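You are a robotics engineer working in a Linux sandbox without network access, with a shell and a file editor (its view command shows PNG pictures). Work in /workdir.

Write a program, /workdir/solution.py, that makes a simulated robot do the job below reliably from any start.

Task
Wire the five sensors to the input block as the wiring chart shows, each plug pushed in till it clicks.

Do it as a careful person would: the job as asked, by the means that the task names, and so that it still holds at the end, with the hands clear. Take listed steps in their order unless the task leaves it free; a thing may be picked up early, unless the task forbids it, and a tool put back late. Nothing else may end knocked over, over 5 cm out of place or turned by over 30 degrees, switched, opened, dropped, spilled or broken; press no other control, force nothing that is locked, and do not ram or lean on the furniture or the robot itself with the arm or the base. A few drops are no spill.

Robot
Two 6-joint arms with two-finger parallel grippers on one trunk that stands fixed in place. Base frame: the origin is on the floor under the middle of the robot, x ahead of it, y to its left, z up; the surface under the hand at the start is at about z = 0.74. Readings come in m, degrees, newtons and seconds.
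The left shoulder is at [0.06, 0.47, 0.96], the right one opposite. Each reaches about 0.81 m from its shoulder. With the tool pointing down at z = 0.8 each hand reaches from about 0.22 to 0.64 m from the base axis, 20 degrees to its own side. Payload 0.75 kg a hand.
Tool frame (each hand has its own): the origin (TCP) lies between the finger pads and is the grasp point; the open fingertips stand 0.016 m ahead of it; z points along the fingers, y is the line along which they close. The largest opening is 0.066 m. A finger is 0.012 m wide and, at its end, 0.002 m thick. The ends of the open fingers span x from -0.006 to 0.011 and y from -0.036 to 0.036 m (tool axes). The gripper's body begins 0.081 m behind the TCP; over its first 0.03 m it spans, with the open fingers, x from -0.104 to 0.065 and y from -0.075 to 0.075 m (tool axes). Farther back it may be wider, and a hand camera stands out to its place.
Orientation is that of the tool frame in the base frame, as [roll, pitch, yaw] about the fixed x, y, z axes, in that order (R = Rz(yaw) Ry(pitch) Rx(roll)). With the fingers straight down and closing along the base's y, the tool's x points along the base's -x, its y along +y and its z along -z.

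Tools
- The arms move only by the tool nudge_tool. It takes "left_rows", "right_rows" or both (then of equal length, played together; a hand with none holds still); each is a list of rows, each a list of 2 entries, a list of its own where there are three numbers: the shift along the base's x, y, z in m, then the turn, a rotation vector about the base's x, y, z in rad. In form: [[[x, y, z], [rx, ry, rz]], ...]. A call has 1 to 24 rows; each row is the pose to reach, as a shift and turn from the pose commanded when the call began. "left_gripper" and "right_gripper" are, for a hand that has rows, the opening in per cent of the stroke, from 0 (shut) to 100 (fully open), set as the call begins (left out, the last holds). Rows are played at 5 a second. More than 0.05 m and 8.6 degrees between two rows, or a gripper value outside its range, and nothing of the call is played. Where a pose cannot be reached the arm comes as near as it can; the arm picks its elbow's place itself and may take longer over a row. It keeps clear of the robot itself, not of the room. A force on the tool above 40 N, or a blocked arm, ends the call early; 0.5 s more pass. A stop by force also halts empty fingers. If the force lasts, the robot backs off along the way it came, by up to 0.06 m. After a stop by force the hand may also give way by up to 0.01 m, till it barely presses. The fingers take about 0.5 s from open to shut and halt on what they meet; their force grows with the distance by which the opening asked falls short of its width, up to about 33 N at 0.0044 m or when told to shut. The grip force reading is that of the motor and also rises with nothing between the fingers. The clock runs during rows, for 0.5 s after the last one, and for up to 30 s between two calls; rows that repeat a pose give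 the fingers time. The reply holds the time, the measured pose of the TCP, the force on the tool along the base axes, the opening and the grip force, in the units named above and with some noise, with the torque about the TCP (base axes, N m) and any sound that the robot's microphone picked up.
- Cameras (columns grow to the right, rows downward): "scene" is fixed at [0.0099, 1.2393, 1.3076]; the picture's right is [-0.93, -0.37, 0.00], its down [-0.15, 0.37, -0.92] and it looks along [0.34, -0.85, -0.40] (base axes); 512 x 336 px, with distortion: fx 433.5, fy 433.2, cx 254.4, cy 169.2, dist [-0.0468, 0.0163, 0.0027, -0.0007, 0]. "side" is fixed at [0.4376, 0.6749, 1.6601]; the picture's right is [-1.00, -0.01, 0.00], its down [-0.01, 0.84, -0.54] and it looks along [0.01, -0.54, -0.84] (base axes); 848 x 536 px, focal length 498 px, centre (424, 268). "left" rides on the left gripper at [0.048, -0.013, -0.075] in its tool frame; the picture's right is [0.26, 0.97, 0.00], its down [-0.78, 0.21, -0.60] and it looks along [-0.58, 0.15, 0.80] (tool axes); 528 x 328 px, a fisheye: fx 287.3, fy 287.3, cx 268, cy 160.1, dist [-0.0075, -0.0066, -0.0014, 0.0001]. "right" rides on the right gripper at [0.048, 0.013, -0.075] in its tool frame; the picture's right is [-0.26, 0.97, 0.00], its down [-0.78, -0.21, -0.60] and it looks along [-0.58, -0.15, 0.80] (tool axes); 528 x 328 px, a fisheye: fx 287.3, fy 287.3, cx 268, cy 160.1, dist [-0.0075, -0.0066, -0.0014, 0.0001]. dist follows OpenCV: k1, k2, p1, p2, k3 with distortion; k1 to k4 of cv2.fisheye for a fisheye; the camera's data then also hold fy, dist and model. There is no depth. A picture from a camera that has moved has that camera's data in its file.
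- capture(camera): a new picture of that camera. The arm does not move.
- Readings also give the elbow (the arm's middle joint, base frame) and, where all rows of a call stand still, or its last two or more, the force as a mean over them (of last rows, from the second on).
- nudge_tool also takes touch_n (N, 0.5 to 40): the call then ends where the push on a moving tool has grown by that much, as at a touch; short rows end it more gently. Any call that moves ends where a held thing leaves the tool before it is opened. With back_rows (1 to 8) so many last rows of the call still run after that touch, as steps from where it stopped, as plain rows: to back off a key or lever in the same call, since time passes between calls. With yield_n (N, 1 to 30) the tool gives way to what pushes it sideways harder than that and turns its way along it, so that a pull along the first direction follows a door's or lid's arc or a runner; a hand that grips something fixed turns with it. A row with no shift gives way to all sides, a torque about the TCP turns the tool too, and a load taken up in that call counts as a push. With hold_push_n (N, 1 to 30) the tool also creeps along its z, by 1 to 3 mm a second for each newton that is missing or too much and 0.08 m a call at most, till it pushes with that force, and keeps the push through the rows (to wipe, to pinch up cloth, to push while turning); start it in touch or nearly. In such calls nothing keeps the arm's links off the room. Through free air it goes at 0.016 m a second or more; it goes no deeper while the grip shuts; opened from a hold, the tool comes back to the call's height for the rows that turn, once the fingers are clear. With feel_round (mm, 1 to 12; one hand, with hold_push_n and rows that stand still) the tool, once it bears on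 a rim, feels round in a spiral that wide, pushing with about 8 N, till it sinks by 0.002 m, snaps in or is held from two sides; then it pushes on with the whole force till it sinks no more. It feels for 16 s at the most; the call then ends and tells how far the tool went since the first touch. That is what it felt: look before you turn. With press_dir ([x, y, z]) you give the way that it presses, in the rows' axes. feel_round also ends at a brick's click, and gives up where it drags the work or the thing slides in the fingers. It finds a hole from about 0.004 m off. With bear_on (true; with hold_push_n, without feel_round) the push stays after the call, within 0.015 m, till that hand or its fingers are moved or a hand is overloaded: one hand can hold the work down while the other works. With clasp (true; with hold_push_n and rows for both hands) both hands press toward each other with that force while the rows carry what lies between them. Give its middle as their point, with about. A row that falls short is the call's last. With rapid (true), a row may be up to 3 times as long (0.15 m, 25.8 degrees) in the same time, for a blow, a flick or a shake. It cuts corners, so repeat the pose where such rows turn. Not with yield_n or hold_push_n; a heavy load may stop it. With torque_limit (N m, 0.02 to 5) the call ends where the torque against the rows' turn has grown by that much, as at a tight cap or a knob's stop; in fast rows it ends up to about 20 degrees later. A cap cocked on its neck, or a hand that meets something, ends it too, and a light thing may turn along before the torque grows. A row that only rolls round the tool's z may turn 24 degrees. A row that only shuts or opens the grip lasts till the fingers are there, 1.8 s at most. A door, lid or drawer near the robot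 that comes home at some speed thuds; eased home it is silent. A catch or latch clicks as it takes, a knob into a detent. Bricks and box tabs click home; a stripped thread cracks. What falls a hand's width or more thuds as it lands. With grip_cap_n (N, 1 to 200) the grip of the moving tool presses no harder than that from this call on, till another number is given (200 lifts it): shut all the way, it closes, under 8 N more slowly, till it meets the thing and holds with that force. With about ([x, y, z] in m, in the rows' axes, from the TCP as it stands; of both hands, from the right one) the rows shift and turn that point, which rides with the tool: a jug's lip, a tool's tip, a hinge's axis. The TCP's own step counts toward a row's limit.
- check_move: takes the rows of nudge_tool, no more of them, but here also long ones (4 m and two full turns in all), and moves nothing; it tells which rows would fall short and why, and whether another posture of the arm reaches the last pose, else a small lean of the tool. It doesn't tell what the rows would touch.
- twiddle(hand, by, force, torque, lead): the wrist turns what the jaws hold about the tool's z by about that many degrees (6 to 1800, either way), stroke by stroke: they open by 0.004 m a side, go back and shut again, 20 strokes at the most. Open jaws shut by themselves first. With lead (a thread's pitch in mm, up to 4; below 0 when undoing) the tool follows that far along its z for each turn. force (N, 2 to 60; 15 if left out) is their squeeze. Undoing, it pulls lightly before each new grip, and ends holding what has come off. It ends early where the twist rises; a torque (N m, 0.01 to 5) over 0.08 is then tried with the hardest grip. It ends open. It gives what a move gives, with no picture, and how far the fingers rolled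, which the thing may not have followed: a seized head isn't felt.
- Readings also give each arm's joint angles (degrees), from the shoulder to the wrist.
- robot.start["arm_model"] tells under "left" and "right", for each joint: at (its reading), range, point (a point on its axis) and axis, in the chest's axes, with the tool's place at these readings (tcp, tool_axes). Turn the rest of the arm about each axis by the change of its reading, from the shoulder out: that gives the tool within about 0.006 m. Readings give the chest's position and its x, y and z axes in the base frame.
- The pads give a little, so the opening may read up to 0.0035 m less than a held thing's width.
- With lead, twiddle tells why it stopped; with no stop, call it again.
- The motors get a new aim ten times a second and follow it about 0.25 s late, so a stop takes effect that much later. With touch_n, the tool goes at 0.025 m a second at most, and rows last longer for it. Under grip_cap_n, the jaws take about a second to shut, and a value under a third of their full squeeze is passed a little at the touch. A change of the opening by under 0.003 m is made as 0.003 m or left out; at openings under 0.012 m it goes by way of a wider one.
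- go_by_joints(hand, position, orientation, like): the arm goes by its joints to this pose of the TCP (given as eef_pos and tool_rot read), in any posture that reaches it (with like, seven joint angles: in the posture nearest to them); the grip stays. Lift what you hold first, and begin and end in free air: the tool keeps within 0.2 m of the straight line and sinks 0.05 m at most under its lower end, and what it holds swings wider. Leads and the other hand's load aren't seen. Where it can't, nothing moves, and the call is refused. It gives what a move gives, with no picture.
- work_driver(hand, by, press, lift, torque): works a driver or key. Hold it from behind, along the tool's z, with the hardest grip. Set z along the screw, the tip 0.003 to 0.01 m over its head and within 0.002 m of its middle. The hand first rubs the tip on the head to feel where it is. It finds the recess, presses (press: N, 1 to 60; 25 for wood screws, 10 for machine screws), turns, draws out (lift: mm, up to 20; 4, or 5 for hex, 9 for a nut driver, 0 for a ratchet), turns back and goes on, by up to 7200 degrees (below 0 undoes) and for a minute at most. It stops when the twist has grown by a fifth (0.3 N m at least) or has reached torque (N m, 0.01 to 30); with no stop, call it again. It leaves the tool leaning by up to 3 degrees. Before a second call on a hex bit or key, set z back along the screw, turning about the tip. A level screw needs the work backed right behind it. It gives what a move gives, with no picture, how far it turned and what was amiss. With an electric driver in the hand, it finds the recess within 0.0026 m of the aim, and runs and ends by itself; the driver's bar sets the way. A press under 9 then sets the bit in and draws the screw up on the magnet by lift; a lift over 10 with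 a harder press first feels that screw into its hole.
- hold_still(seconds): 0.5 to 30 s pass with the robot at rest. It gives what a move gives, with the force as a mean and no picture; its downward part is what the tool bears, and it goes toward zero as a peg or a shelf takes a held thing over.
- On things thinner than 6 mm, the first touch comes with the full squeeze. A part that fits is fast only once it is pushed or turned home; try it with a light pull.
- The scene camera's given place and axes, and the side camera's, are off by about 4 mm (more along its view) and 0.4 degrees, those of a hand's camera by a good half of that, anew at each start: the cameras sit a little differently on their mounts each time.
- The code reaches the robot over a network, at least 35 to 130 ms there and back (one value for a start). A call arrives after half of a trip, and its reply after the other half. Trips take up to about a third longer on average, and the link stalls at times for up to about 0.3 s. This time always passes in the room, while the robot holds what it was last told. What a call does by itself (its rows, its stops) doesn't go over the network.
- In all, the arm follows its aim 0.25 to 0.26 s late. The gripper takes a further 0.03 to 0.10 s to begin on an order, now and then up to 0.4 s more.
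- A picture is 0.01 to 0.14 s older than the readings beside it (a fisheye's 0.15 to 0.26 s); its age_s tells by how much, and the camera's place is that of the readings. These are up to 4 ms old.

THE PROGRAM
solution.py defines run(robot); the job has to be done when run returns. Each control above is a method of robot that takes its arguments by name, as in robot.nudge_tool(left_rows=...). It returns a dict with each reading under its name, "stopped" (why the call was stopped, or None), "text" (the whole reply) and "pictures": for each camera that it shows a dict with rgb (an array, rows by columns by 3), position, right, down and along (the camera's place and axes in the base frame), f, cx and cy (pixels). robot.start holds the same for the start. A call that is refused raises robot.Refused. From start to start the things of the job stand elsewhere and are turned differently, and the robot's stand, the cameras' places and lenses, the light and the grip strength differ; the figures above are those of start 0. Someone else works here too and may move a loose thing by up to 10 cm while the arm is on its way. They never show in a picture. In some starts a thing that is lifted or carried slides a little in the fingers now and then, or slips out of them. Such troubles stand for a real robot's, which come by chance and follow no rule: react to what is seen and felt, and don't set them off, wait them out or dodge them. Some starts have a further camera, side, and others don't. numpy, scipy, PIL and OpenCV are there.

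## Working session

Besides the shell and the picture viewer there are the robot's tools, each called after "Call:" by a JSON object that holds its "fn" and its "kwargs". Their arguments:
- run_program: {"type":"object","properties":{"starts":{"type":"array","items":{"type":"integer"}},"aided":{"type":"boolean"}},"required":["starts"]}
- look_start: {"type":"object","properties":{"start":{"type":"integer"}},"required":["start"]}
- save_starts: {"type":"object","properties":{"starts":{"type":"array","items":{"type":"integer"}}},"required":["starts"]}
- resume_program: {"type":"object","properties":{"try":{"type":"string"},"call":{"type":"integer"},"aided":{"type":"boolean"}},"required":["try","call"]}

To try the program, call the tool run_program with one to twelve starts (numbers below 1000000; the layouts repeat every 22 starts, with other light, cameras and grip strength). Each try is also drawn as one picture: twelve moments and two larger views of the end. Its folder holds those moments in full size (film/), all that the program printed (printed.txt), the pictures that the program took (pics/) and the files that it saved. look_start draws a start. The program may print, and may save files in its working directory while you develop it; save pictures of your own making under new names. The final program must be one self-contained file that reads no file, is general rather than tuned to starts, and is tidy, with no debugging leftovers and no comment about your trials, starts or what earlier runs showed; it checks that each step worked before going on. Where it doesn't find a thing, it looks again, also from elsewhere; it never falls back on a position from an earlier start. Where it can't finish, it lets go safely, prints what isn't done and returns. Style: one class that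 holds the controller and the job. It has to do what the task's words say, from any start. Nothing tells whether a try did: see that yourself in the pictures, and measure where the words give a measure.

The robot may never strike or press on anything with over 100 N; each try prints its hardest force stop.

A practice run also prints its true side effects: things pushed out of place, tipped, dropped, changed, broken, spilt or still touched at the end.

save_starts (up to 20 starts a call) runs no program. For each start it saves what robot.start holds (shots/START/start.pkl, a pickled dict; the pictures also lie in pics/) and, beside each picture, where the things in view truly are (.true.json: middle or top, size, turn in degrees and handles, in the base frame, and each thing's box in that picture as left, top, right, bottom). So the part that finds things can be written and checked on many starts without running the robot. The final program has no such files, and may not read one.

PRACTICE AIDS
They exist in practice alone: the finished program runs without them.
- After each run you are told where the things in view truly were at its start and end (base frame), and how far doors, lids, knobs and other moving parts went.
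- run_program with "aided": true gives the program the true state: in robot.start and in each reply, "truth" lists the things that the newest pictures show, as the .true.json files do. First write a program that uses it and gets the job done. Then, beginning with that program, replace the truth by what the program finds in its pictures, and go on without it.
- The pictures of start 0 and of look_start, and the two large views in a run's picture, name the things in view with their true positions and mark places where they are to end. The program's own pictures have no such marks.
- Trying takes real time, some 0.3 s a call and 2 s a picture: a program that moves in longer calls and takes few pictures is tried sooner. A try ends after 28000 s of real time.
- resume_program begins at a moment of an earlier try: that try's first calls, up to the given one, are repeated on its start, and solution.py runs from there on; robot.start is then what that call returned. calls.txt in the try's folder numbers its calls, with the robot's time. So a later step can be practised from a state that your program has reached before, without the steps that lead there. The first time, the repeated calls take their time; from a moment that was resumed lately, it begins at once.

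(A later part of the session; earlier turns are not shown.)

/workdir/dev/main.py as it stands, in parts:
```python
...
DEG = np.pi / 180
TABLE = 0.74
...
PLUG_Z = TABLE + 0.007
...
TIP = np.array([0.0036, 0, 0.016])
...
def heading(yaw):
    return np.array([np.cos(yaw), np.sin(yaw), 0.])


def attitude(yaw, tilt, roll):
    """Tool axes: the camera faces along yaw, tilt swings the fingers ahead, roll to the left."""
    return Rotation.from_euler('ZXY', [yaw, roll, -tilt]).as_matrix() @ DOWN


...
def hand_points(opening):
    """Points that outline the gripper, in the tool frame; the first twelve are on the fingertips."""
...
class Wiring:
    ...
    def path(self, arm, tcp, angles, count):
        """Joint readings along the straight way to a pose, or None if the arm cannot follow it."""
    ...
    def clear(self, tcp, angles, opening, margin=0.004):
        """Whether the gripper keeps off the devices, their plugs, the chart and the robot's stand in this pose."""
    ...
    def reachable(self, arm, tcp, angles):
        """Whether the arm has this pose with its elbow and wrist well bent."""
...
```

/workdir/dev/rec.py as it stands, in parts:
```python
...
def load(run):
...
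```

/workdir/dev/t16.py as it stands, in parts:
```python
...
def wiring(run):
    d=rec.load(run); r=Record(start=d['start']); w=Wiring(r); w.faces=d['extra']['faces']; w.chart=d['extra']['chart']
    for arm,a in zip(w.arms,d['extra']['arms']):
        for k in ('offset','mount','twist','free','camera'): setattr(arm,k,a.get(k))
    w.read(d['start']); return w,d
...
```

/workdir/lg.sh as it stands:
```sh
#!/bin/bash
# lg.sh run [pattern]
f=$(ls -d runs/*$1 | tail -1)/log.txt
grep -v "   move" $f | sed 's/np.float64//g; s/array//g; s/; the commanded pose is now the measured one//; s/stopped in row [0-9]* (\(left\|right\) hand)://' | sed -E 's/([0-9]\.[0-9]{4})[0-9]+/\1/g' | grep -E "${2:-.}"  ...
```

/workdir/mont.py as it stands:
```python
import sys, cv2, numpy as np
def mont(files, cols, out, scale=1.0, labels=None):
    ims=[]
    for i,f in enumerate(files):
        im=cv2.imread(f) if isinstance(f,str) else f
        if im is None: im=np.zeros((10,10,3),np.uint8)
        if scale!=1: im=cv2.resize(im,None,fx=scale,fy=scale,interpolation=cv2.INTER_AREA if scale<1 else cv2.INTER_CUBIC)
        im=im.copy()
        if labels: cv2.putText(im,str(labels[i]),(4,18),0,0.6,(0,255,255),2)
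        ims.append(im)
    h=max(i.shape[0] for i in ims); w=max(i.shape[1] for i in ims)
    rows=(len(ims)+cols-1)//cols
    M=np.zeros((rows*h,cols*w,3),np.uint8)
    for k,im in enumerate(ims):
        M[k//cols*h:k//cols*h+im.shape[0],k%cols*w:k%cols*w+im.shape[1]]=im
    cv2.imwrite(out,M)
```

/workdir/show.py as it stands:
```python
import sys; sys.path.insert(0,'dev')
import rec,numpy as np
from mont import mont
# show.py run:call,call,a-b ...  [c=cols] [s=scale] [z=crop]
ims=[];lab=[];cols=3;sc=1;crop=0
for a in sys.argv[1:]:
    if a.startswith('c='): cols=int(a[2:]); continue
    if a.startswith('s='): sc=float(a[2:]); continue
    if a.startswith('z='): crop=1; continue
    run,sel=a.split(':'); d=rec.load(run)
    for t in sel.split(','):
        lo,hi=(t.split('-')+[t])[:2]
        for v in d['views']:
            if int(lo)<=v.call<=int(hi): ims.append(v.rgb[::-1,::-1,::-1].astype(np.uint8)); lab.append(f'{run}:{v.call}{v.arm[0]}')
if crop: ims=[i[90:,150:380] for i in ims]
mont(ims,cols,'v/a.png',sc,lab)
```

```bash
cd /workdir && sed -n 1100,1440p dev/main.py
```

```text
        self.put_down(other)
        self.missed.append(Record(place=other.stray))

    # ------------------------------------------------------------ carrying plugs

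    def standoff(self, arm):
        return self.face(arm)[0] - self.held_place(arm)[0]

    def among_wired_leads(self, arm):
        """Whether a lead that hangs from its socket may be in the way of the held plug as it is drawn outward."""
        ahead = [self.outward(arm, self.mouth(arm, slot)) - self.outward(arm, self.held_place(arm))
                 for slot in arm.filled]
        return self.standoff(arm) < 0.15 and max(ahead, default=-1) > -0.05

    def lift(self, arm):
        print('LIFT', arm.name)  # dev
        self.move(self.draw_goal(arm, [0, 0, CARRY_Z - self.held_place(arm)[2]]), pace=0.5, touch_n=26)

    def shift_goal(self, arm, shift):
        return arm, arm.tcp + shift, self.angles(arm)

    @staticmethod
    def carry_goal(arm, held, place, yaw, roll):
        """The goal that puts a plug, held that way, level at a place."""
        angles = (yaw, held.tilt, roll)
        return arm, place - attitude(*angles) @ held.place, angles

    def draw_goal(self, arm, shift):
        """The goal that shifts the held plug, rolled about its axis where the arm cannot follow otherwise."""
        goal = self.shift_goal(arm, shift)
        place, yaw = self.held_place(arm) + shift, self.angles(arm)[0]
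        rolled = (self.carry_goal(arm, arm.held, place, yaw, roll * DEG) for roll in ROLLS)
        return goal if self.path(*goal, 2) else self.first_free(rolled, 0.024) or goal

    def outward_goal(self, arm, place):
        """A goal that puts the held plug at a place, pointing away from the other hand."""
        goals = [self.carry_goal(arm, arm.held, place, arm.side * 90 * DEG, roll * DEG) for roll in ROLLS]
        return self.first_free(goals, 0.024) or goals[0]

    def carry(self, *goals, **options):
        """Carry the held plugs to their goals, high enough to pass over those that are plugged in."""
        self.move(*[self.shift_goal(arm, [min(0, self.standoff(arm) - 0.05), -arm.side * 0.01,
                                          CARRY_Z - self.held_place(arm)[2]]) for arm, _, _ in goals], pace=0.6)
        above = [(arm, np.r_[tcp[:2], CARRY_Z - (attitude(*angles) @ arm.held.place)[2]], angles)
                 for arm, tcp, angles in goals]
        return self.move(*above, pace=0.8, **options) and self.move(*goals, pace=0.6, **options)

    def on_one_lead(self):
        """Draw the held plugs apart till their lead holds the hands back; False if they get too far apart for one."""
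        between = lambda: self.held_place(self.left) - self.held_place(self.right)
        goals = lambda shifts: [self.shift_goal(arm, shift) for arm, shift in zip(self.arms, shifts)]
        while (span := np.linalg.norm(between())) < LEAD_SPAN + 0.05:
            step = min(0.06, LEAD_SPAN + 0.075 - span)
            shares = [np.outer([share, share - 1], between() * step / span) for share in (0.5, 1, 0)]
            free = [shifts for shifts in shares if all(self.first_free([goal], 0.024) for goal in goals(shifts))]
            if not free:
                return True
            print('  before', round(span, 4), round(step, 3), len(free), self.left.force.round(), self.right.force.round())  # dev
            self.move(*goals(free[0]), pace=0.5, touch_n=26)
            print('stretch', round(np.linalg.norm(between()), 4), round(span + step - np.linalg.norm(between()), 4), self.left.force.round(), self.right.force.round(), (self.reply['stopped'] or '')[:70])  # dev
            if np.linalg.norm(between()) < span + step - 0.016:
                self.move(*goals(-free[0]), pace=0.6)
                return True
        return False

    def put_down(self, arm):
        """Set the held plug on the table below it."""
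        arm.stray = np.r_[self.held_place(arm)[:2], PLUG_Z]
        sink = min(self.held_place(arm)[2] - PLUG_Z, self.finger_height(arm)) - 0.002
        self.move(self.shift_goal(arm, [0, 0, -sink]), pace=0.4, touch_n=20)
        self.let_go(arm)

    def lay_down(self, arm):
        """Lay the held plug where it can be taken anew, with its lead so straight that it stays there."""
        other = self.other(arm)
        if other.slot in other.filled:
            outs = [LEAD_SPAN - 0.13 - self.outward(other, self.mouth(other, other.slot))]
        else:
            outs = [0.33, 0.39, 0.45]

        def cost(place):
            spot = Record(place=place, yaw=arm.side * 90 * DEG, score=1, top=arm.table)
            bare = read_map(arm.table, arm.table.tones[..., 1] * arm.table.seen, [*place[:2], spot.yaw],
                            *grid(0.03, 0.016, 0.002))
            plan = self.plan_grasp(arm, spot)
            crowding = sum(100 * max(0, 0.045 - apart(spot, plug)) for plug in arm.others)
            return plan.hindrance + plan.price + crowding + 15 * (1 - bare.mean()) + 3 * self.outward(arm, place)

        place = min((np.array([self.face(arm)[0] - back, self.middle() + arm.side * out, PLUG_Z])
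                     for back in np.arange(0.08, 0.19, 0.015) for out in outs), key=cost) + [0, 0, 0.018]
        print('LAY DOWN', arm.name, place.round(3))  # dev
        print(f'The {arm.name} hand lays its plug down to take it anew.')
        goals = [self.outward_goal(arm, place)]
        if other.held:
            goals.append(self.outward_goal(other, place + [0, other.side * (LEAD_SPAN - 0.05), 0]))
        self.carry(*goals, touch_n=28)
        self.put_down(arm)

    # ------------------------------------------------------------ plugging in

    def socket_roll(self, arm, held, most=55):
        """The least roll with which a plug held that way can be pushed into the arm's socket, or None."""
        yaw = self.face(arm)[2]
        seat = self.mouth(arm, arm.slot) - SEATED * heading(yaw)
        for roll in -arm.side * np.arange(0, most + 1 if held.tilt > 5 * DEG else 0, 3) * DEG:
            _, tcp, angles = self.carry_goal(arm, held, seat, yaw, roll)
            if self.clear(tcp, angles, 0.024, 0.002) and self.reachable(arm, tcp + 0.005 * heading(yaw), angles):
                return roll
        return None

    def socket_goal(self, arm, out, miss=(0, 0)):
        """The goal that holds the plug's middle that far before the arm's socket, and to its right and above it."""
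        place = on_face(self.face(arm), SLOTS[arm.device][arm.slot] + miss[0], miss[1], -out)
        return self.carry_goal(arm, arm.held, place, self.face(arm)[2], arm.held.roll)

    def socket_offset(self, arm):
        """How far the held plug's middle is to the right of its socket, above it and before it."""
        offset, yaw = self.held_place(arm) - self.mouth(arm, arm.slot), self.face(arm)[2]
        return np.array([offset @ heading(yaw - np.pi / 2), offset[2], -offset @ heading(yaw)])

    @staticmethod
    def best_aim(arm):
        """Where beside a socket's measured middle the pin is likeliest to enter, going by this arm's tries."""
        spots = np.dstack(grid(0.004, 0.004, 0.00025)).reshape(-1, 2)
        near = lambda spot, spread: np.exp(-0.5 * np.sum((spots - spot) ** 2, 1) / spread ** 2)
        belief = near(0, 0.0014)
        for spot, entered, held in arm.tries:
            blame = 0.9 if held is arm.held else 0.5
            belief *= 0.3 + 0.7 * near(spot, 0.0015) if entered else 1 - blame * near(spot, 0.0014)
        return spots[belief.argmax()]

    def socket_joints(self, arm, out, miss):
        way = self.path(*self.socket_goal(arm, out, miss), 2)
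        return way[-1] if way else arm.q

    def take_run_up(self, arm, out):
        """Draw back and come forward again towards that far before the socket, to take up the joints' slack."""
        for extra in (0.022, 0.009):
            self.move(self.socket_goal(arm, out + extra), pace=0.3)

    def steer(self, arm, out, miss, jacobian):
        """Edge up to that far before the socket. Gives how far the aim must lead, and the force that friction shows."""
        ahead = heading(self.face(arm)[2])
        for tries_left in (2, 1, 0):
            lead, drags = np.clip(np.linalg.solve(jacobian, np.r_[ahead, 0, 0, 0]) / 0.5, -1, 1) * DEAD_BAND, []
            for step in out + np.array([0.005, 0.0025, 0]):
                self.aim(arm, self.socket_joints(arm, step, miss) + lead, 2)
                lead += 0.55 * np.clip(self.socket_joints(arm, step, miss) - arm.q, -0.5 * DEG, 0.5 * DEG)
                drags.append(arm.force)
                self.note(arm, round(step, 4))  # dev
            if not tries_left or np.linalg.norm(self.socket_offset(arm)[:2] - miss) < 0.002:
                return lead, min(drags, key=lambda force: force @ ahead)
            print('RESTEER', arm.name)  # dev
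            self.take_run_up(arm, out)

    def push(self, arm):
        """Steer the plug into its socket and push ever harder till it clicks; a plug on the rim is not forced.

        Open fingers are steered about a plug that stands half in, and shut on it first.
        Gives 'click', 'rim', or 'stuck' where the hand went on past the rim without a click.
        """
        yaw, miss, clicks, anew = self.face(arm)[2], self.best_aim(arm), self.clicks, arm.gap > GRIP_GAPS[1]
        jacobian = forward(arm.model, self.socket_joints(arm, HALF_IN, miss) + arm.offset)[2]
        give = jacobian[:3].T / STIFFNESS[:, None]
        lead, drag = self.steer(arm, HALF_IN if anew else BEFORE, miss, jacobian)
        entry = self.socket_offset(arm)
        if anew:
            self.grip(arm, 0)
            self.note(arm, 'shut', arm.gap)  # dev

        def press(force):
            """Push along the socket, and as little aside as keeps the arm's sag in bounds. Gives the force missing."""
            asides = sorted(range(-20, 21), key=abs)
            thrusts = [force * heading(yaw) + aside * heading(yaw + np.pi / 2) for aside in asides]
            thrust = min(thrusts, key=lambda thrust: max(np.linalg.norm(jacobian[:3] @ give @ thrust), MOST_SAG))
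            out = np.clip(self.socket_offset(arm)[2] - 0.0015, 0.012, 0.022)
            self.aim(arm, self.socket_joints(arm, out, miss) + lead + give @ thrust, 3)
            self.note(arm, force, thrust.round(), (drag - arm.force).round())  # dev
            return thrust - (drag - arm.force)

        for forces in ((0, 5, 10, 14, 17, 20, 23, 26, 29, 32), (10, 20, 34), (10, 20, 38)):
            for force in forces:
                missing = press(force)
                entering = SLID < self.socket_offset(arm)[2] < RIM
                if self.clicks > clicks or self.reply['stopped'] or (force >= 14 and not entering):
                    break
                if force >= 10 and entering:
                    lead += 0.4 * give @ np.clip(missing, -8, 8)
            if self.clicks > clicks or not entering:
                break
        if self.clicks > clicks:
            press(18)
        self.aim(arm, arm.q, 2)
        result = 'click' if self.clicks > clicks else 'stuck' if self.socket_offset(arm)[2] < RIM else 'rim'
        if result != 'stuck' and not anew:
            arm.tries.append((entry[:2], result == 'click', arm.held))
        print('retry' if anew else 'try', arm.name, (miss * 1e3).round(1), (entry * 1e3).round(1), result, round(self.socket_offset(arm)[2], 4), force)  # dev
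        return result

    def note(self, arm, step, *more):  # dev
        print('push', arm.name, arm.slot, step, (self.reply['stopped'] or '')[30:60], self.reply.get('heard') or '', ((self.held_place(arm) - self.mouth(arm, arm.slot)) * 1e3).round(1), np.degrees(self.angles(arm) - self.socket_goal(arm, 0)[2]).round(1), np.round(arm.force), *more)  # dev
  # dev
    def stands_in_socket(self, arm):
        """Whether the plug in the fingers is seen standing half in its socket."""
        ahead = heading(self.face(arm)[2])
        shifts, sharpness = plug_ends(self.look(arm), self.mouth(arm, arm.slot) - HALF_IN * ahead, ahead)
        print('stands', arm.name, (shifts * 1e3).round(1), sharpness.round(2))  # dev
        return np.abs(shifts - 0.001).max() < 0.004 and sharpness.min() > 0.05

    def push_home(self, arm):
        """Push the held plug into its socket: a little aside where it misses, with a new hold where it sticks."""
        half_in = False
        for tries_left in reversed(range(5)):
            result = self.push(arm)
            if result == 'click':
                return True
            print('NO CLICK', arm.name, result)  # dev
            if result == 'rim': self.stands_in_socket(arm)  # dev
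            half_in = half_in or (result == 'stuck' and self.stands_in_socket(arm))
            if half_in and tries_left:
                self.grip(arm, 0.03)
                hold = usual_hold(arm.held.tilt)
                hold.roll, hold.ends = self.socket_roll(arm, hold), arm.held.ends
                arm.held = arm.held if hold.roll is None else hold
                self.take_run_up(arm, HALF_IN)
            else:
                self.take_run_up(arm, BEFORE)
                if result == 'stuck' or not self.firm(arm):
                    return False
        return False

    def plug_in(self, arms):
        """Bring the held plugs to their sockets and push them home, or lay down one that is badly held."""
        for arm in arms:
            arm.held.roll = self.socket_roll(arm, arm.held)
            if arm.held.roll is None:
                return self.lay_down(arm)
        if not self.carry(*[self.socket_goal(arm, 0.048) for arm in arms]):
            return self.put_down(next((arm for arm in arms if arm.name in str(self.reply['stopped'])), arms[0]))
        self.move(*[self.socket_goal(arm, 0.037) for arm in arms], pace=0.3)
        for arm in arms:
            if not self.firm(arm):
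                return self.lay_down(arm)
        for arm in arms:
            if not self.push_home(arm):
                return self.lay_down(arm)
            arm.filled.append(arm.slot)
            self.let_go(arm)

    def recheck(self, arm):
        """Look at the arm's sockets, and strike off those whose plugs have come out again."""
        goals = [self.face_goal(arm, u, 0.08, 0.08, 0) for u in (-0.085, 0, 0.085)]
        views = [self.look(arm) for goal in goals if goal and self.travel(goal, STROKE)]
        print('recheck', arm.name, [[round(float(lead_contrast(view, self.face(arm), u)), 2) for u in SLOTS[arm.device]] for view in views])  # dev
        for slot in list(arm.filled):
            contrasts = [lead_contrast(view, self.face(arm), SLOTS[arm.device][slot]) for view in views]
            if 0 < max(contrasts, default=0) < 1.2:
                print(f'A plug has come out of the {arm.device}.')
                arm.filled.remove(slot)
        self.travel(self.rest(arm))

    # ------------------------------------------------------------ the job

    def advance(self, busy):
        """Take the next step with a lead, as follows from what the hands hold that still have a plug to put in."""
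        empty = [arm for arm in busy if not arm.held]
        if len(empty) == 2:
            self.take_first_end()
        elif empty:
            self.take_other_end(*empty)
        elif len(busy) == 1 or self.one_lead_left() or self.on_one_lead():
            self.plug_in(busy)
        else:
            for arm in busy:
                self.put_down(arm)
            raise RuntimeError('the hands held plugs of two different leads')

    def wire(self, sensor, socket):
        """Connect a sensor and an input with one lead, or put that off till the other leads are out of the way."""
        self.left.slot, self.right.slot, self.missed = sensor, socket, []
        for arm in self.arms:
            arm.stray, arm.others = self.mouth(arm, arm.slot), []
        for _ in range(20):
            busy = [arm for arm in self.arms if arm.slot not in arm.filled]
            if not busy:
                return
            try:
                for arm in busy:
                    self.price_tilts(arm)
                self.advance(busy)
            except RuntimeError as error:
                print('TROUBLE', error)  # dev
                print(f'Trying again: {error}.')
            except LookupError as error:
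                import traceback; traceback.print_exc()  # dev
                print('TROUBLE', error)  # dev
                print(f'Putting a lead off: {error}.')
                break
        self.withdraw()

    def withdraw(self):
        """Set down what the hands still hold and take them clear of the work."""
        for arm in self.arms:
            with suppress(RuntimeError, self.robot.Refused):
                if arm.held:
                    self.put_down(arm)
        for arm in self.arms:
            with suppress(RuntimeError, self.robot.Refused):
                if len(self.faces) == 2:
                    self.travel(self.rest(arm), STROKE)

    def wire_all(self, inputs):
        """Wire the leads in the order of the inputs, so that no seated plug is in the way of the leaning hand."""
        seated = lambda: sum(len(arm.filled) for arm in self.arms)
        for _ in range(4):
            before = seated()
            for sensor in np.argsort(inputs):
                print('=====', list(SENSORS)[sensor], inputs[sensor] + 1)  # dev
                self.wire(sensor, inputs[sensor])
            if seated() == before:
                return
            for arm in self.arms:
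                self.recheck(arm)

    def work(self):
        inputs = [None] * len(SENSORS)
        try:
            self.find_devices()
            inputs = self.study_chart()
            self.wire_all(inputs)
        except Exception as error:
            import traceback; traceback.print_exc()  # dev
            print(f'Stopped: {error}.')
        self.withdraw()
        for sensor, name in enumerate(SENSORS):
            if sensor not in self.left.filled or inputs[sensor] not in self.right.filled:
                print(f'Not wired: {name}.')


def run(robot):
    Wiring(robot).work()
```

```bash
cd /workdir && cat dev/t16.py && ./lg.sh 045_start351 "=====|survey right|pick|TROUBLE" 220 | head -60; ls runs/045_start351 runs/045_start351/film
```

```text
import sys,pickle; sys.path.insert(0,'dev'); sys.path.insert(0,'.')
import main; from main import *; import rec
def wiring(run):
    d=rec.load(run); r=Record(start=d['start']); w=Wiring(r); w.faces=d['extra']['faces']; w.chart=d['extra']['chart']
    for arm,a in zip(w.arms,d['extra']['arms']):
        for k in ('offset','mount','twist','free','camera'): setattr(arm,k,a.get(k))
    w.read(d['start']); return w,d
if __name__=='__main__':
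  w,d=wiring(sys.argv[1]); arm=w.right; arm.slot=int(sys.argv[2]); print(w.faces,w.chart,np.degrees(arm.offset).round(1))
  model=arm.model; span=np.linalg.norm(model.points[[1,4]]-model.points[2],axis=1).sum(); print(span, model.points.round(3), model.tcp, np.degrees(model.low), np.degrees(model.high))
  for tilt in range(10,65,5):
    line=''
    for roll in range(10,70,5):
        held=Record(place=TIP-[0,0,0.006]+0.004*attitude(0,tilt*DEG,0)[0],tilt=tilt*DEG)
        _,tcp,an=w.carry_goal(arm,held,w.mouth(arm,arm.slot)-[SEATED,0,0],w.face(arm)[2],roll*DEG)
        t=tcp+[0.008,0,0]; wrist=t+attitude(*an)@model.axes.T@(model.points[4]-model.tcp)
        way=w.path(Record(model=model,q=model.q,offset=0,tcp=model.tcp,axes=model.axes),t,an,5)
        line+=f" {'c' if w.clear(tcp,an,0.024,0.002) else '-'}{(span-np.linalg.norm(wrist-model.points[1]))*1e3:4.0f}/{way[-1][4]/DEG if way else 0:3.0f}"
    print(tilt,line)
[35] ===== AIR 1
[45] survey right [(0.494, -0.173, -88, (0.92)), (0.44, -0.21, -87, (0.92)), (0.525, -0.134, -90, (0.91)), (0.547, -0.229, -91, (0.91)), (0.603, -0.084, -82, (0.77))]
[47] pick left (([0.5839, 0.4262, 0.747 ]), 90, (0.91)) (0.0, (1.47), (([ 90.,  10., -18.]), 0.019, (0.0)))
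[61] survey right [(0.494, -0.173, -89, (0.92)), (0.525, -0.134, -90, (0.92)), (0.549, -0.202, -93, (0.91)), (0.44, -0.21, -87, (0.91)), (0.602, -0.086, -81, (0.9))]
[63] pick right (([ 0.5472, -0.2022,  0.747 ]), -93, (0.93)) (0.0, (3.0), (([-93.,   0.,   0.]), (0.024), (0.0)))
[86] survey right [(0.459, -0.283, -90, (0.93)), (0.494, -0.173, -88, (0.92)), (0.44, -0.21, -87, (0.92)), (0.522, -0.134, -90, (0.91)), (0.602, -0.087, -80, (0.9))]
[88] pick right (([ 0.4593, -0.2832,  0.747 ]), -90, (0.93)) (0.0, (0.0), (([-90.,  36.,   0.]), (0.024), (0.0)))
[161] survey right [(0.493, -0.171, -77, (0.92)), (0.44, -0.209, -87, (0.92)), (0.522, -0.134, -90, (0.92)), (0.602, -0.087, -80, (0.89)), (0.427, -0.149, -90, (0.81))]
[163] pick right (([ 0.4267, -0.1483,  0.747 ]), -90, (0.82)) ((0.4), (0.0), (([-90.,  36.,   0.]), 0.024, (0.038)))
[228] survey right [(0.493, -0.17, -77, (0.92)), (0.457, -0.206, -80, (0.92)), (0.522, -0.134, -90, (0.91)), (0.463, -0.151, -86, (0.91)), (0.602, -0.086, -80, (0.9))]
[230] pick right (([ 0.4623, -0.1512,  0.747 ]), -86, (0.92)) ((0.51), (3.0), (([-86.,   0.,   0.]), (0.0205), (0.0)))
[249] survey right [(0.493, -0.171, -77, (0.93)), (0.457, -0.206, -82, (0.92)), (0.522, -0.134, -90, (0.91)), (0.432, -0.147, -86, (0.91)), (0.602, -0.086, -81, (0.9))]
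[251] pick right (([ 0.4304, -0.147 ,  0.747 ]), -85, (0.91)) ((0.02), (0.57), (([-85.,  36.,  12.]), 0.019, (0.0)))
[290] ===== BEAM 2
[299] survey right [(0.493, -0.171, -77, (0.92)), (0.457, -0.206, -82, (0.92)), (0.522, -0.134, -90, (0.91)), (0.602, -0.086, -81, (0.9))]
[301] pick right (([ 0.5209, -0.1343,  0.747 ]), -91, (0.93)) (0.0, (1.16), (([-91.,  17.,  12.]), (0.024), (0.0)))
[309] TROUBLE a plug slipped out of the right hand
[318] survey right [(0.493, -0.17, -77, (0.92)), (0.457, -0.205, -82, (0.92)), (0.522, -0.134, -90, (0.91)), (0.602, -0.086, -81, (0.9))]
[320] pick right (([ 0.5211, -0.1344,  0.747 ]), -90, (0.94)) (0.0, (1.16), (([-90.,  17.,  12.]), (0.024), (0.0)))
[335] pick left (([0.5254, 0.4961, 0.747 ]), 90, (0.94)) (0.0, (0.0), (([90., 10.,  0.]), (0.024), (0.0)))
[382] ===== SPEED 3
[391] survey right [(0.492, -0.171, -79, (0.92)), (0.456, -0.206, -82, (0.92)), (0.602, -0.086, -82, (0.89))]
[393] pick right (([ 0.492 , -0.1702,  0.747 ]), -79, (0.94)) (0.0, (0.0), (([-79.,  24.,   0.]), (0.024), (0.0)))
[408] pick left (([0.4787, 0.4625, 0.747 ]), 84, (0.84)) ((0.65), (0.0), (([84., 10.,  0.]), 0.024, (0.038)))
[455] ===== GUARD 4
[463] survey right [(0.456, -0.201, -74, (0.93)), (0.602, -0.086, -81, (0.9))]
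[465] pick left (([0.4032, 0.4479, 0.747 ]), 91, (0.93)) (0.0, (0.0), (([91., 10.,  0.]), (0.024), (0.0)))
[478] survey right [(0.446, -0.175, -73, (0.93)), (0.602, -0.086, -80, (0.9))]
[480] pick right (([ 0.4451, -0.1746,  0.747 ]), -72, (0.94)) (0.0, (0.0), (([-72.,  17.,   0.]), (0.024), (0.0)))
[519] ===== DISC 6
[535] survey right [(0.602, -0.084, -83, (0.7))]
[537] pick left (([0.4916, 0.558 , 0.747 ]), 98, (0.94)) (0.0, (0.0), (([98., 10.,  0.]), (0.024), (0.0)))
[558] survey right [(0.594, -0.047, 105, (0.67))]
[565] survey right [(0.59, -0.023, -76, (0.78))]
[578] survey right [(0.583, 0.008, -75, (0.72))]
[585] survey right [(0.576, 0.037, -73, (0.76))]
[599] survey right [(0.575, 0.038, -73, (0.76))]
[601] pick left (([0.4181, 0.673 , 0.747 ]), 99, (0.94)) ((2.0), (0.0), (([99., 10.,  0.]), (0.024), (0.0)))
[622] survey right [(0.566, 0.068, -73, (0.74))]
[642] survey right [(0.566, 0.067, -72, (0.75))]
[644] pick left (([0.4198, 0.7008, 0.747 ]), 100, (0.94)) ((2.0), (0.0), (([100.,  10.,   0.]), (0.024), (0.0)))
[672] survey right [(0.566, 0.068, -73, (0.74))]
[674] pick left (([0.4214, 0.7014, 0.747 ]), 101, (0.94)) ((4.0), (0.0), (([101.,  10.,   0.]), (0.024), (0.0)))
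[702] survey right [(0.566, 0.067, -73, (0.75))]
[704] pick left (([0.4208, 0.7007, 0.747 ]), 101, (0.94)) ((6.0), (0.0), (([101.,  10.,   0.]), (0.024), (0.0)))
[732] survey right [(0.566, 0.067, -73, (0.69))]
[734] pick left (([0.4194, 0.6979, 0.747 ]), 100, (0.94)) ((8.0), (0.0), (([100.,  10.,   0.]), (0.024), (0.0)))
[762] survey right [(0.566, 0.067, -73, (0.66))]
[764] pick left (([0.4175, 0.6964, 0.747 ]), 99, (0.94)) ((8.0), (0.0), (([99., 10.,  0.]), (0.024), (0.0)))
[792] survey right [(0.57, 0.06, -73, (0.73))]
[794] pick left (([0.414 , 0.6939, 0.747 ]), 99, (0.94)) ((4.0), (0.0), (([99., 10.,  0.]), (0.024), (0.0)))
[822] survey right [(0.57, 0.058, -73, (0.74))]
[824] pick left (([0.4111, 0.691 , 0.747 ]), 100, (0.94)) ((4.0), (0.0), (([100.,  10.,   0.]), (0.024), (0.0)))
[852] survey right [(0.57, 0.057, -73, (0.73))]
[854] pick left (([0.4074, 0.6887, 0.747 ]), 100, (0.94)) ((4.0), (0.0), (([100.,  10.,   0.]), (0.024), (0.0)))
[882] ===== AIR 1
[882] ===== BEAM 2
[882] ===== SPEED 3
[882] ===== GUARD 4
[882] ===== DISC 6
runs/045_start351:
calls.txt
film
film.png
log.txt
pics
printed.txt
rec.pkl
solution.py

runs/045_start351/film:
00_0s.png
01_56s.png
02_105s.png
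03_172s.png
04_267s.png
05_413s.png
06_668s.png
07_825s.png
08_1016s.png
09_1252s.png
10_1542s.png
11_1809s.png
```

```bash
cd /workdir && cat > dev/t46.py <<'EOF'
import sys; sys.path.insert(0,'dev')
from t16 import *
run=sys.argv[1]
w,d=wiring(run); arm=w.right
print(w.faces, w.chart, np.degrees(arm.offset).round(1))
model=arm.model; span=np.linalg.norm(model.points[[1,4]]-model.points[2],axis=1).sum()
place=np.array([float(sys.argv[2]),float(sys.argv[3]),PLUG_Z]); yaw=float(sys.argv[4])*DEG
for tilt in (-28,-10,0,10,17,24,30,36):
    line=''
    for roll in (-42,-36,-30,-24,-18,-12,-6,0,6,12,18,24,30,36,42):
        width=0.019
        angles=(yaw,tilt*DEG,roll*DEG); axes=attitude(*angles)
        point=place-0.004*heading(yaw)
        depth = (PLUG_Z - TABLE + ((hand_points(width)[:12] - TIP) @ axes.T)[:, 2].min()) / -axes[2, 2]
        tcp, up = point - axes @ (TIP - [0, 0, depth]), axes[:, 2] / axes[2, 2]
        line+=f" {roll:3d}:{depth*1e3:4.1f}{'c' if w.clear(tcp,angles,width) else ('m' if w.clear(tcp,angles,width,0) else '-')}{'r' if w.reachable(arm,tcp,angles) else '-'}{'R' if w.reachable(arm,tcp+0.07*up,angles) else '-'}"
    print(f'{tilt:3d}',line)
EOF
python3 dev/t46.py 045_start351 0.602 -0.086 -81; ls runs | tail -40 | head -30;  python3 dev/t46.py 044_start329 0.602 -0.086 -81; ./lg.sh 044_start329 "=====|survey right|pick|TROUBLE" 220 | head -12
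```

```text
{'rail': array([ 0.61605236,  0.39100094, -0.00946607]), 'block': array([ 0.61374414, -0.04513443,  0.01566202])} [0.8203242  0.11784195 0.15980579] [-0.   0.5 -0.9  2.1 -0.3  1.9]
-28  -42:-3.8--- -36:-2.4--- -30:-1.1--- -24: 0.1--- -18: 1.3--- -12: 2.6---  -6: 3.8---   0: 5.2---   6: 3.8--R  12: 2.6-rR  18: 1.3-rR  24: 0.1-rR  30:-1.1-rR  36:-2.4crR  42:-3.8crR
-10  -42:-1.9--- -36:-0.6--- -30: 0.5--- -24: 1.7--- -18: 2.8--- -12: 3.9---  -6: 5.0---   0: 6.2---   6: 5.0---  12: 3.9--R  18: 2.8-rR  24: 1.7mrR  30: 0.5crR  36:-0.6crR  42:-1.9crR
  0  -42:-0.9--- -36: 0.3--- -30: 1.4--- -24: 2.5--- -18: 3.6--- -12: 4.7---  -6: 5.8---   0: 7.0---   6: 5.8---  12: 4.7---  18: 3.6--R  24: 2.5mrR  30: 1.4crR  36: 0.3crR  42:-0.9crR
 10  -42:-1.9--- -36:-0.6--- -30: 0.5--- -24: 1.7--- -18: 2.8--- -12: 3.9---  -6: 5.0---   0: 6.2---   6: 5.0---  12: 3.9---  18: 2.8m--  24: 1.7c-R  30: 0.5crR  36:-0.6crR  42:-1.9crR
 17  -42:-2.6--- -36:-1.3--- -30:-0.1--- -24: 1.1--- -18: 2.2--- -12: 3.3---  -6: 4.5---   0: 5.7---   6: 4.5---  12: 3.3---  18: 2.2m--  24: 1.1c--  30:-0.1c-R  36:-1.3c-R  42:-2.6crR
 24  -42:-3.3--- -36:-2.0--- -30:-0.7--- -24: 0.5--- -18: 1.7--- -12: 2.8---  -6: 4.1---   0: 5.3---   6: 4.1---  12: 2.8---  18: 1.7m--  24: 0.5c--  30:-0.7c--  36:-2.0c--  42:-3.3c-R
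 30  -42:-4.1--- -36:-2.7--- -30:-1.3--- -24:-0.1--- -18: 1.2--- -12: 2.4---  -6: 3.7---   0: 5.1---   6: 3.7---  12: 2.4---  18: 1.2m--  24:-0.1c--  30:-1.3c--  36:-2.7c--  42:-4.1c--
 36  -42:-4.9--- -36:-3.4--- -30:-2.0--- -24:-0.6--- -18: 0.7--- -12: 2.0---  -6: 3.4---   0: 4.9---   6: 3.4---  12: 2.0---  18: 0.7---  24:-0.6c--  30:-2.0c--  36:-3.4c--  42:-4.9c--
038_start330
038_start331
038_start332
038_start333
038_start334
038_start335
038_start336
038_start337
038_start338
038_start348
038_start353
039_start333
040_start334
041_start334
042_start334
043_start313
044_start329
044_start333
044_start339
044_start340
044_start341
044_start342
044_start343
044_start344
044_start345
044_start346
044_start347
044_start349
045_start350
045_start351
{'rail': array([ 0.61645671,  0.39090334, -0.01111871]), 'block': array([ 0.61074156, -0.04610541,  0.01805728])} [0.8191906  0.11905881 0.15343615] [ 0.   0.  -0.4  2.4 -0.1  1.6]
-28  -42:-3.8--- -36:-2.4--- -30:-1.1--- -24: 0.1--- -18: 1.3--- -12: 2.6---  -6: 3.8---   0: 5.2---   6: 3.8--R  12: 2.6-rR  18: 1.3-rR  24: 0.1-rR  30:-1.1-rR  36:-2.4-rR  42:-3.8crR
-10  -42:-1.9--- -36:-0.6--- -30: 0.5--- -24: 1.7--- -18: 2.8--- -12: 3.9---  -6: 5.0---   0: 6.2---   6: 5.0---  12: 3.9--R  18: 2.8-rR  24: 1.7-rR  30: 0.5-rR  36:-0.6-rR  42:-1.9crR
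  0  -42:-0.9--- -36: 0.3--- -30: 1.4--- -24: 2.5--- -18: 3.6--- -12: 4.7---  -6: 5.8---   0: 7.0---   6: 5.8---  12: 4.7---  18: 3.6--R  24: 2.5-rR  30: 1.4-rR  36: 0.3-rR  42:-0.9crR
 10  -42:-1.9--- -36:-0.6--- -30: 0.5--- -24: 1.7--- -18: 2.8--- -12: 3.9---  -6: 5.0---   0: 6.2---   6: 5.0---  12: 3.9---  18: 2.8---  24: 1.7--R  30: 0.5-rR  36:-0.6mrR  42:-1.9crR
 17  -42:-2.6--- -36:-1.3--- -30:-0.1--- -24: 1.1--- -18: 2.2--- -12: 3.3---  -6: 4.5---   0: 5.7---   6: 4.5---  12: 3.3---  18: 2.2---  24: 1.1---  30:-0.1m-R  36:-1.3c-R  42:-2.6crR
 24  -42:-3.3--- -36:-2.0--- -30:-0.7--- -24: 0.5--- -18: 1.7--- -12: 2.8---  -6: 4.1---   0: 5.3---   6: 4.1---  12: 2.8---  18: 1.7---  24: 0.5---  30:-0.7m--  36:-2.0c--  42:-3.3c-R
 30  -42:-4.1--- -36:-2.7--- -30:-1.3--- -24:-0.1--- -18: 1.2--- -12: 2.4---  -6: 3.7---   0: 5.1---   6: 3.7---  12: 2.4---  18: 1.2---  24:-0.1---  30:-1.3m--  36:-2.7c--  42:-4.1c--
 36  -42:-4.9--- -36:-3.4--- -30:-2.0--- -24:-0.6--- -18: 0.7--- -12: 2.0---  -6: 3.4---   0: 4.9---   6: 3.4---  12: 2.0---  18: 0.7---  24:-0.6---  30:-2.0m--  36:-3.4c--  42:-4.9c--
[43] ===== AIR 1
[51] survey right [(0.434, -0.21, -87, (0.92)), (0.488, -0.173, -88, (0.92)), (0.541, -0.229, -90, (0.91)), (0.519, -0.134, -90, (0.89)), (0.599, -0.085, -79, (0.84))]
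[53] pick left (([0.584 , 0.4265, 0.747 ]), 90, (0.94)) (0.0, (1.47), (([ 90.,  10., -18.]), 0.019, (0.0)))
[67] survey right [(0.435, -0.211, -87, (0.91)), (0.488, -0.173, -87, (0.91)), (0.543, -0.202, -93, (0.9)), (0.519, -0.134, -90, (0.87)), (0.596, -0.085, -78, (0.79))]
[69] pick right (([ 0.5427, -0.2007,  0.747 ]), -93, (0.93)) (0.0, (3.0), (([-93.,   0.,   0.]), (0.024), (0.0)))
[91] survey right [(0.423, -0.28, -91, (0.92)), (0.488, -0.173, -88, (0.91)), (0.519, -0.134, -90, (0.87)), (0.595, -0.083, -82, (0.81)), (0.435, -0.21, -84, (0.79))]
[93] pick right (([ 0.4234, -0.279 ,  0.747 ]), -90, (0.93)) (0.0, (0.0), (([-90.,  30.,   0.]), (0.024), (0.0)))
[133] ===== BEAM 2
[142] survey right [(0.434, -0.211, -87, (0.91)), (0.488, -0.173, -88, (0.91)), (0.519, -0.135, -92, (0.89)), (0.596, -0.086, -80, (0.89))]
[144] pick right (([ 0.5969, -0.0866,  0.747 ]), -78, (0.82)) ((3.71), (7.26), (([-78.,   0.,  24.]), (0.0205), (0.0)))
[162] pick left (([0.4943, 0.5338, 0.747 ]), 98, (0.93)) (0.0, (0.0), (([98., 10.,  0.]), (0.024), (0.0)))
[184] survey right [(0.422, -0.281, -90, (0.92)), (0.488, -0.173, -88, (0.91)), (0.514, -0.135, -85, (0.89)), (0.435, -0.211, -88, (0.85))]
```

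```bash
cd /workdir && python3 show.py 045_start351:41-46 c=3 s=1 && ls v | head
```

```text
a.png
b.png
c.png
mask_left_0.png
mask_left_2.png
mask_left_3.png
mask_right_0.png
mask_right_2.png
mask_right_3.png
```

View /workdir/v/a.png

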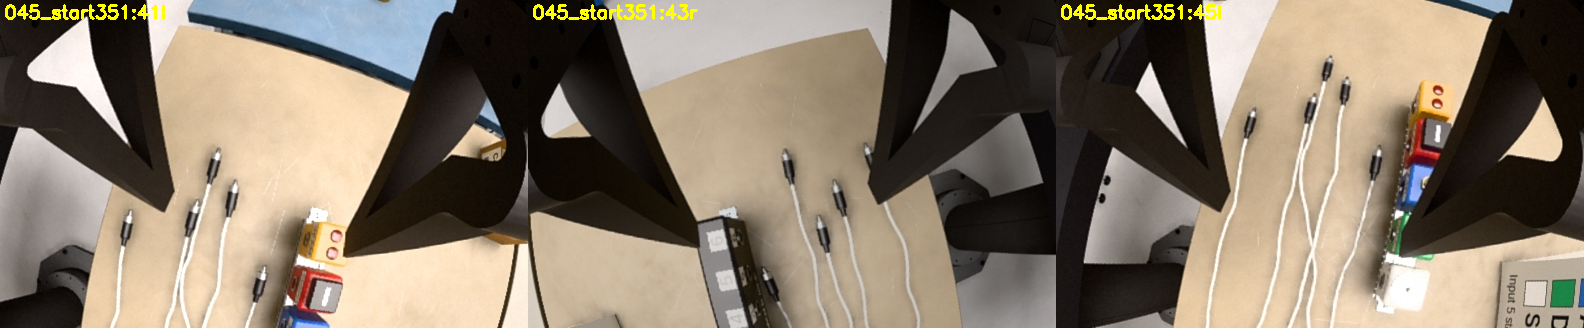

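View /workdir/runs/045_start351/film/00_0s.png

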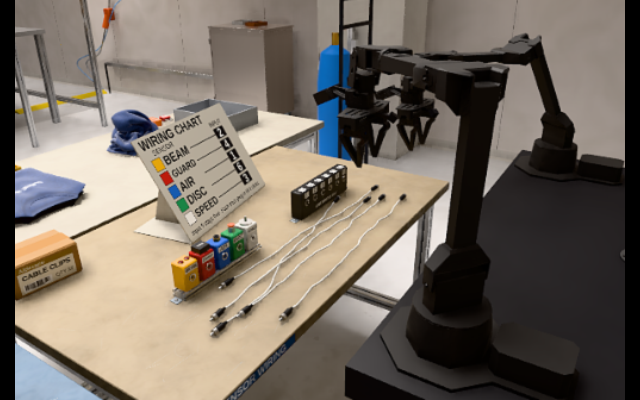

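```bash
cd /workdir && ls shots | tr '\n' ' '; ls shots/21/pics; python3 - <<'EOF'
import json,glob
d=json.load(open(sorted(glob.glob('shots/21/pics/*scene*.true.json'))[0]))
print(type(d)); print(json.dumps(d)[:3000])
EOF
```

```text
0 1 10 11 12 13 14 15 16 17 18 19 2 20 21 22 23 24 25 26 27 28 29 3 30 300 301 302 303 304 305 306 307 308 309 31 310 311 312 313 314 315 316 317 318 319 32 33 34 35 36 37 38 39 4 5 6 7 8 9 000_left.json
000_left.png
000_left.true.json
000_right.json
000_right.png
000_right.true.json
000_scene.json
000_scene.png
000_scene.true.json
000_side.json
000_side.png
000_side.true.json
<class 'dict'>
{"time_s": 0.0, "things": [{"name": "sensor lead", "centre": [0.419, 0.118, 0.743], "corners": [[0.402, 0.43, 0.747], [0.435, -0.193, 0.747], [0.435, -0.193, 0.747], [0.402, 0.43, 0.747]], "top_z": 0.747, "box": [207, 164, 341, 263]}, {"name": "sensor plug", "centre": [0.401, 0.452, 0.747], "size": [0.014, 0.014, 0.05], "yaw": 3.0, "tilt": 90, "foot_top_z": [0.74, 0.754], "box": [186, 259, 208, 276]}, {"name": "sensor plug", "centre": [0.436, -0.216, 0.747], "size": [0.014, 0.014, 0.05], "yaw": -176.0, "tilt": 90, "foot_top_z": [0.74, 0.754], "box": [340, 159, 348, 166]}, {"name": "sensor lead", "centre": [0.536, 0.233, 0.743], "corners": [[0.489, 0.538, 0.746], [0.598, -0.072, 0.746], [0.598, -0.072, 0.746], [0.489, 0.538, 0.746]], "top_z": 0.746, "box": [119, 165, 270, 276]}, {"name": "sensor plug", "centre": [0.488, 0.561, 0.746], "size": [0.014, 0.014, 0.05], "yaw": -179.0, "tilt": 90, "foot_top_z": [0.737, 0.756], "box": [91, 273, 120, 291]}, {"name": "sensor plug", "centre": [0.601, -0.095, 0.746], "size": [0.014, 0.014, 0.05], "yaw": 8.0, "tilt": 90, "foot_top_z": [0.737, 0.756], "box": [268, 160, 276, 167]}, {"name": "sensor lead", "centre": [0.486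, 0.155, 0.743], "corners": [[0.48, 0.467, 0.747], [0.49, -0.157, 0.747], [0.49, -0.157, 0.747], [0.48, 0.467, 0.747]], "top_z": 0.747, "box": [157, 164, 317, 258]}, {"name": "sensor plug", "centre": [0.48, 0.49, 0.747], "size": [0.014, 0.014, 0.05], "yaw": 0.0, "tilt": 90, "foot_top_z": [0.74, 0.754], "box": [133, 256, 158, 272]}, {"name": "sensor plug", "centre": [0.49, -0.18, 0.747], "size": [0.014, 0.014, 0.05], "yaw": -179.0, "tilt": 90, "foot_top_z": [0.74, 0.754], "box": [316, 159, 325, 166]}, {"name": "sensor lead", "centre": [0.526, 0.193, 0.744], "corners": [[0.523, 0.505, 0.746], [0.522, -0.119, 0.746], [0.522, -0.119, 0.746], [0.523, 0.505, 0.746]], "top_z": 0.747, "box": [122, 166, 302, 261]}, {"name": "sensor plug", "centre": [0.521, 0.527, 0.746], "size": [0.014, 0.014, 0.05], "yaw": -176.0, "tilt": 90, "foot_top_z": [0.737, 0.756], "box": [97, 257, 123, 274]}, {"name": "sensor plug", "centre": [0.521, -0.141, 0.746], "size": [0.014, 0.014, 0.05], "yaw": -1.0, "tilt": 90, "foot_top_z": [0.737, 0.756], "box": [300, 161, 309, 168]}, {"name": "sensor lead", "centre": [0.562, 0.098, 0.744], "corners": [[0.544, -0.213, 0.746], [0.544, -0.213, 0.746], [0.582, 0.409, 0.746], [0.582, 0.409, 0.746]], "top_z": 0.747, "box": [141, 157, 310, 231]}, {"name": "sensor plug", "centre": [0.582, 0.432, 0.746], "size": [0.014, 0.014, 0.05], "yaw": 180.0, "tilt": 90, "foot_top_z": [0.737, 0.756], "box": [119, 228, 142, 241]}, {"name": "sensor plug", "centre": [0.543, -0.236, 0.746], "size": [0.014, 0.014, 0.05], "yaw": -3.0, "tilt": 90, "foot_top_z": [0.737, 0.756], "box": [309, 152, 317, 158]}]}
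```

```bash
cd /workdir && python3 - <<'EOF'
import json,glob,numpy as np
names=set()
for s in range(22):
    th={}
    leads=[];dev={}
    for f in sorted(glob.glob(f'shots/{s}/pics/*.true.json')):
        d=json.load(open(f))['things']
        pl=[t for t in d if t['name']=='sensor plug']
        for t in d:
            names.add(t['name'])
            if t['name'] not in('sensor plug','sensor lead'): dev[t['name']]=t
        if len(pl)==10 and not leads:
            leads=[sorted([np.array(pl[2*i]['centre']),np.array(pl[2*i+1]['centre'])],key=lambda c:-c[1]) for i in range(5)]
    if not leads: print(s,'?'); continue
    blk=[t for n,t in dev.items() if 'block' in n]
    fx=blk[0]['centre'][0]-0.019 if blk else np.nan
    L=np.array([l[0] for l in leads]);R=np.array([l[1] for l in leads])
    D=np.linalg.norm(L[:,None]-R,axis=-1)
    print(s,round(fx,3),np.diag(D).round(3),'amb',[(abs(D[:,j]-0.668)<0.006).sum() for j in range(5)],'backs',(fx-L[:,0]).round(3),(fx-R[:,0]).round(3))
print(names)
EOF
```

```text
0 nan [0.666 0.657 0.669 0.669 0.657] amb [np.int64(2), np.int64(0), np.int64(1), np.int64(2), np.int64(0)] backs [nan nan nan nan nan] [nan nan nan nan nan]
1 nan [0.67  0.627 0.651 0.669 0.664] amb [np.int64(1), np.int64(0), np.int64(0), np.int64(1), np.int64(1)] backs [nan nan nan nan nan] [nan nan nan nan nan]
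2 nan [0.666 0.669 0.668 0.67  0.67 ] amb [np.int64(2), np.int64(1), np.int64(1), np.int64(1), np.int64(2)] backs [nan nan nan nan nan] [nan nan nan nan nan]
3 nan [0.669 0.667 0.662 0.67  0.67 ] amb [np.int64(2), np.int64(1), np.int64(2), np.int64(1), np.int64(2)] backs [nan nan nan nan nan] [nan nan nan nan nan]
4 nan [0.669 0.67  0.67  0.657 0.665] amb [np.int64(1), np.int64(1), np.int64(1), np.int64(0), np.int64(1)] backs [nan nan nan nan nan] [nan nan nan nan nan]
5 nan [0.661 0.661 0.664 0.656 0.668] amb [np.int64(0), np.int64(1), np.int64(1), np.int64(1), np.int64(1)] backs [nan nan nan nan nan] [nan nan nan nan nan]
6 nan [0.67  0.669 0.67  0.669 0.668] amb [np.int64(1), np.int64(1), np.int64(1), np.int64(1), np.int64(1)] backs [nan nan nan nan nan] [nan nan nan nan nan]
7 nan [0.669 0.67  0.665 0.669 0.669] amb [np.int64(2), np.int64(1), np.int64(1), np.int64(1), np.int64(1)] backs [nan nan nan nan nan] [nan nan nan nan nan]
8 nan [0.666 0.666 0.665 0.665 0.67 ] amb [np.int64(1), np.int64(1), np.int64(1), np.int64(1), np.int64(2)] backs [nan nan nan nan nan] [nan nan nan nan nan]
9 nan [0.661 0.665 0.67  0.666 0.67 ] amb [np.int64(0), np.int64(2), np.int64(2), np.int64(1), np.int64(1)] backs [nan nan nan nan nan] [nan nan nan nan nan]
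10 nan [0.653 0.668 0.668 0.67  0.669] amb [np.int64(1), np.int64(1), np.int64(1), np.int64(1), np.int64(2)] backs [nan nan nan nan nan] [nan nan nan nan nan]
11 nan [0.649 0.669 0.663 0.66  0.67 ] amb [np.int64(0), np.int64(1), np.int64(2), np.int64(2), np.int64(1)] backs [nan nan nan nan nan] [nan nan nan nan nan]
12 nan [0.67  0.666 0.664 0.67  0.67 ] amb [np.int64(1), np.int64(1), np.int64(1), np.int64(2), np.int64(1)] backs [nan nan nan nan nan] [nan nan nan nan nan]
13 ?
14 nan [0.67  0.669 0.668 0.669 0.655] amb [np.int64(1), np.int64(1), np.int64(1), np.int64(1), np.int64(0)] backs [nan nan nan nan nan] [nan nan nan nan nan]
15 nan [0.668 0.663 0.67  0.664 0.665] amb [np.int64(1), np.int64(1), np.int64(1), np.int64(1), np.int64(1)] backs [nan nan nan nan nan] [nan nan nan nan nan]
16 nan [0.67  0.67  0.669 0.669 0.669] amb [np.int64(1), np.int64(1), np.int64(1), np.int64(1), np.int64(1)] backs [nan nan nan nan nan] [nan nan nan nan nan]
17 nan [0.67  0.67  0.669 0.652 0.66 ] amb [np.int64(2), np.int64(1), np.int64(1), np.int64(0), np.int64(0)] backs [nan nan nan nan nan] [nan nan nan nan nan]
18 nan [0.669 0.669 0.666 0.67  0.668] amb [np.int64(1), np.int64(1), np.int64(1), np.int64(2), np.int64(1)] backs [nan nan nan nan nan] [nan nan nan nan nan]
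19 nan [0.669 0.67  0.665 0.645 0.666] amb [np.int64(2), np.int64(1), np.int64(1), np.int64(1), np.int64(1)] backs [nan nan nan nan nan] [nan nan nan nan nan]
20 nan [0.655 0.67  0.649 0.669 0.636] amb [np.int64(0), np.int64(1), np.int64(0), np.int64(1), np.int64(0)] backs [nan nan nan nan nan] [nan nan nan nan nan]
21 nan [0.669 0.666 0.67  0.668 0.669] amb [np.int64(2), np.int64(1), np.int64(1), np.int64(1), np.int64(1)] backs [nan nan nan nan nan] [nan nan nan nan nan]
{'wiring chart', 'sensor lead', 'sensor plug'}
```

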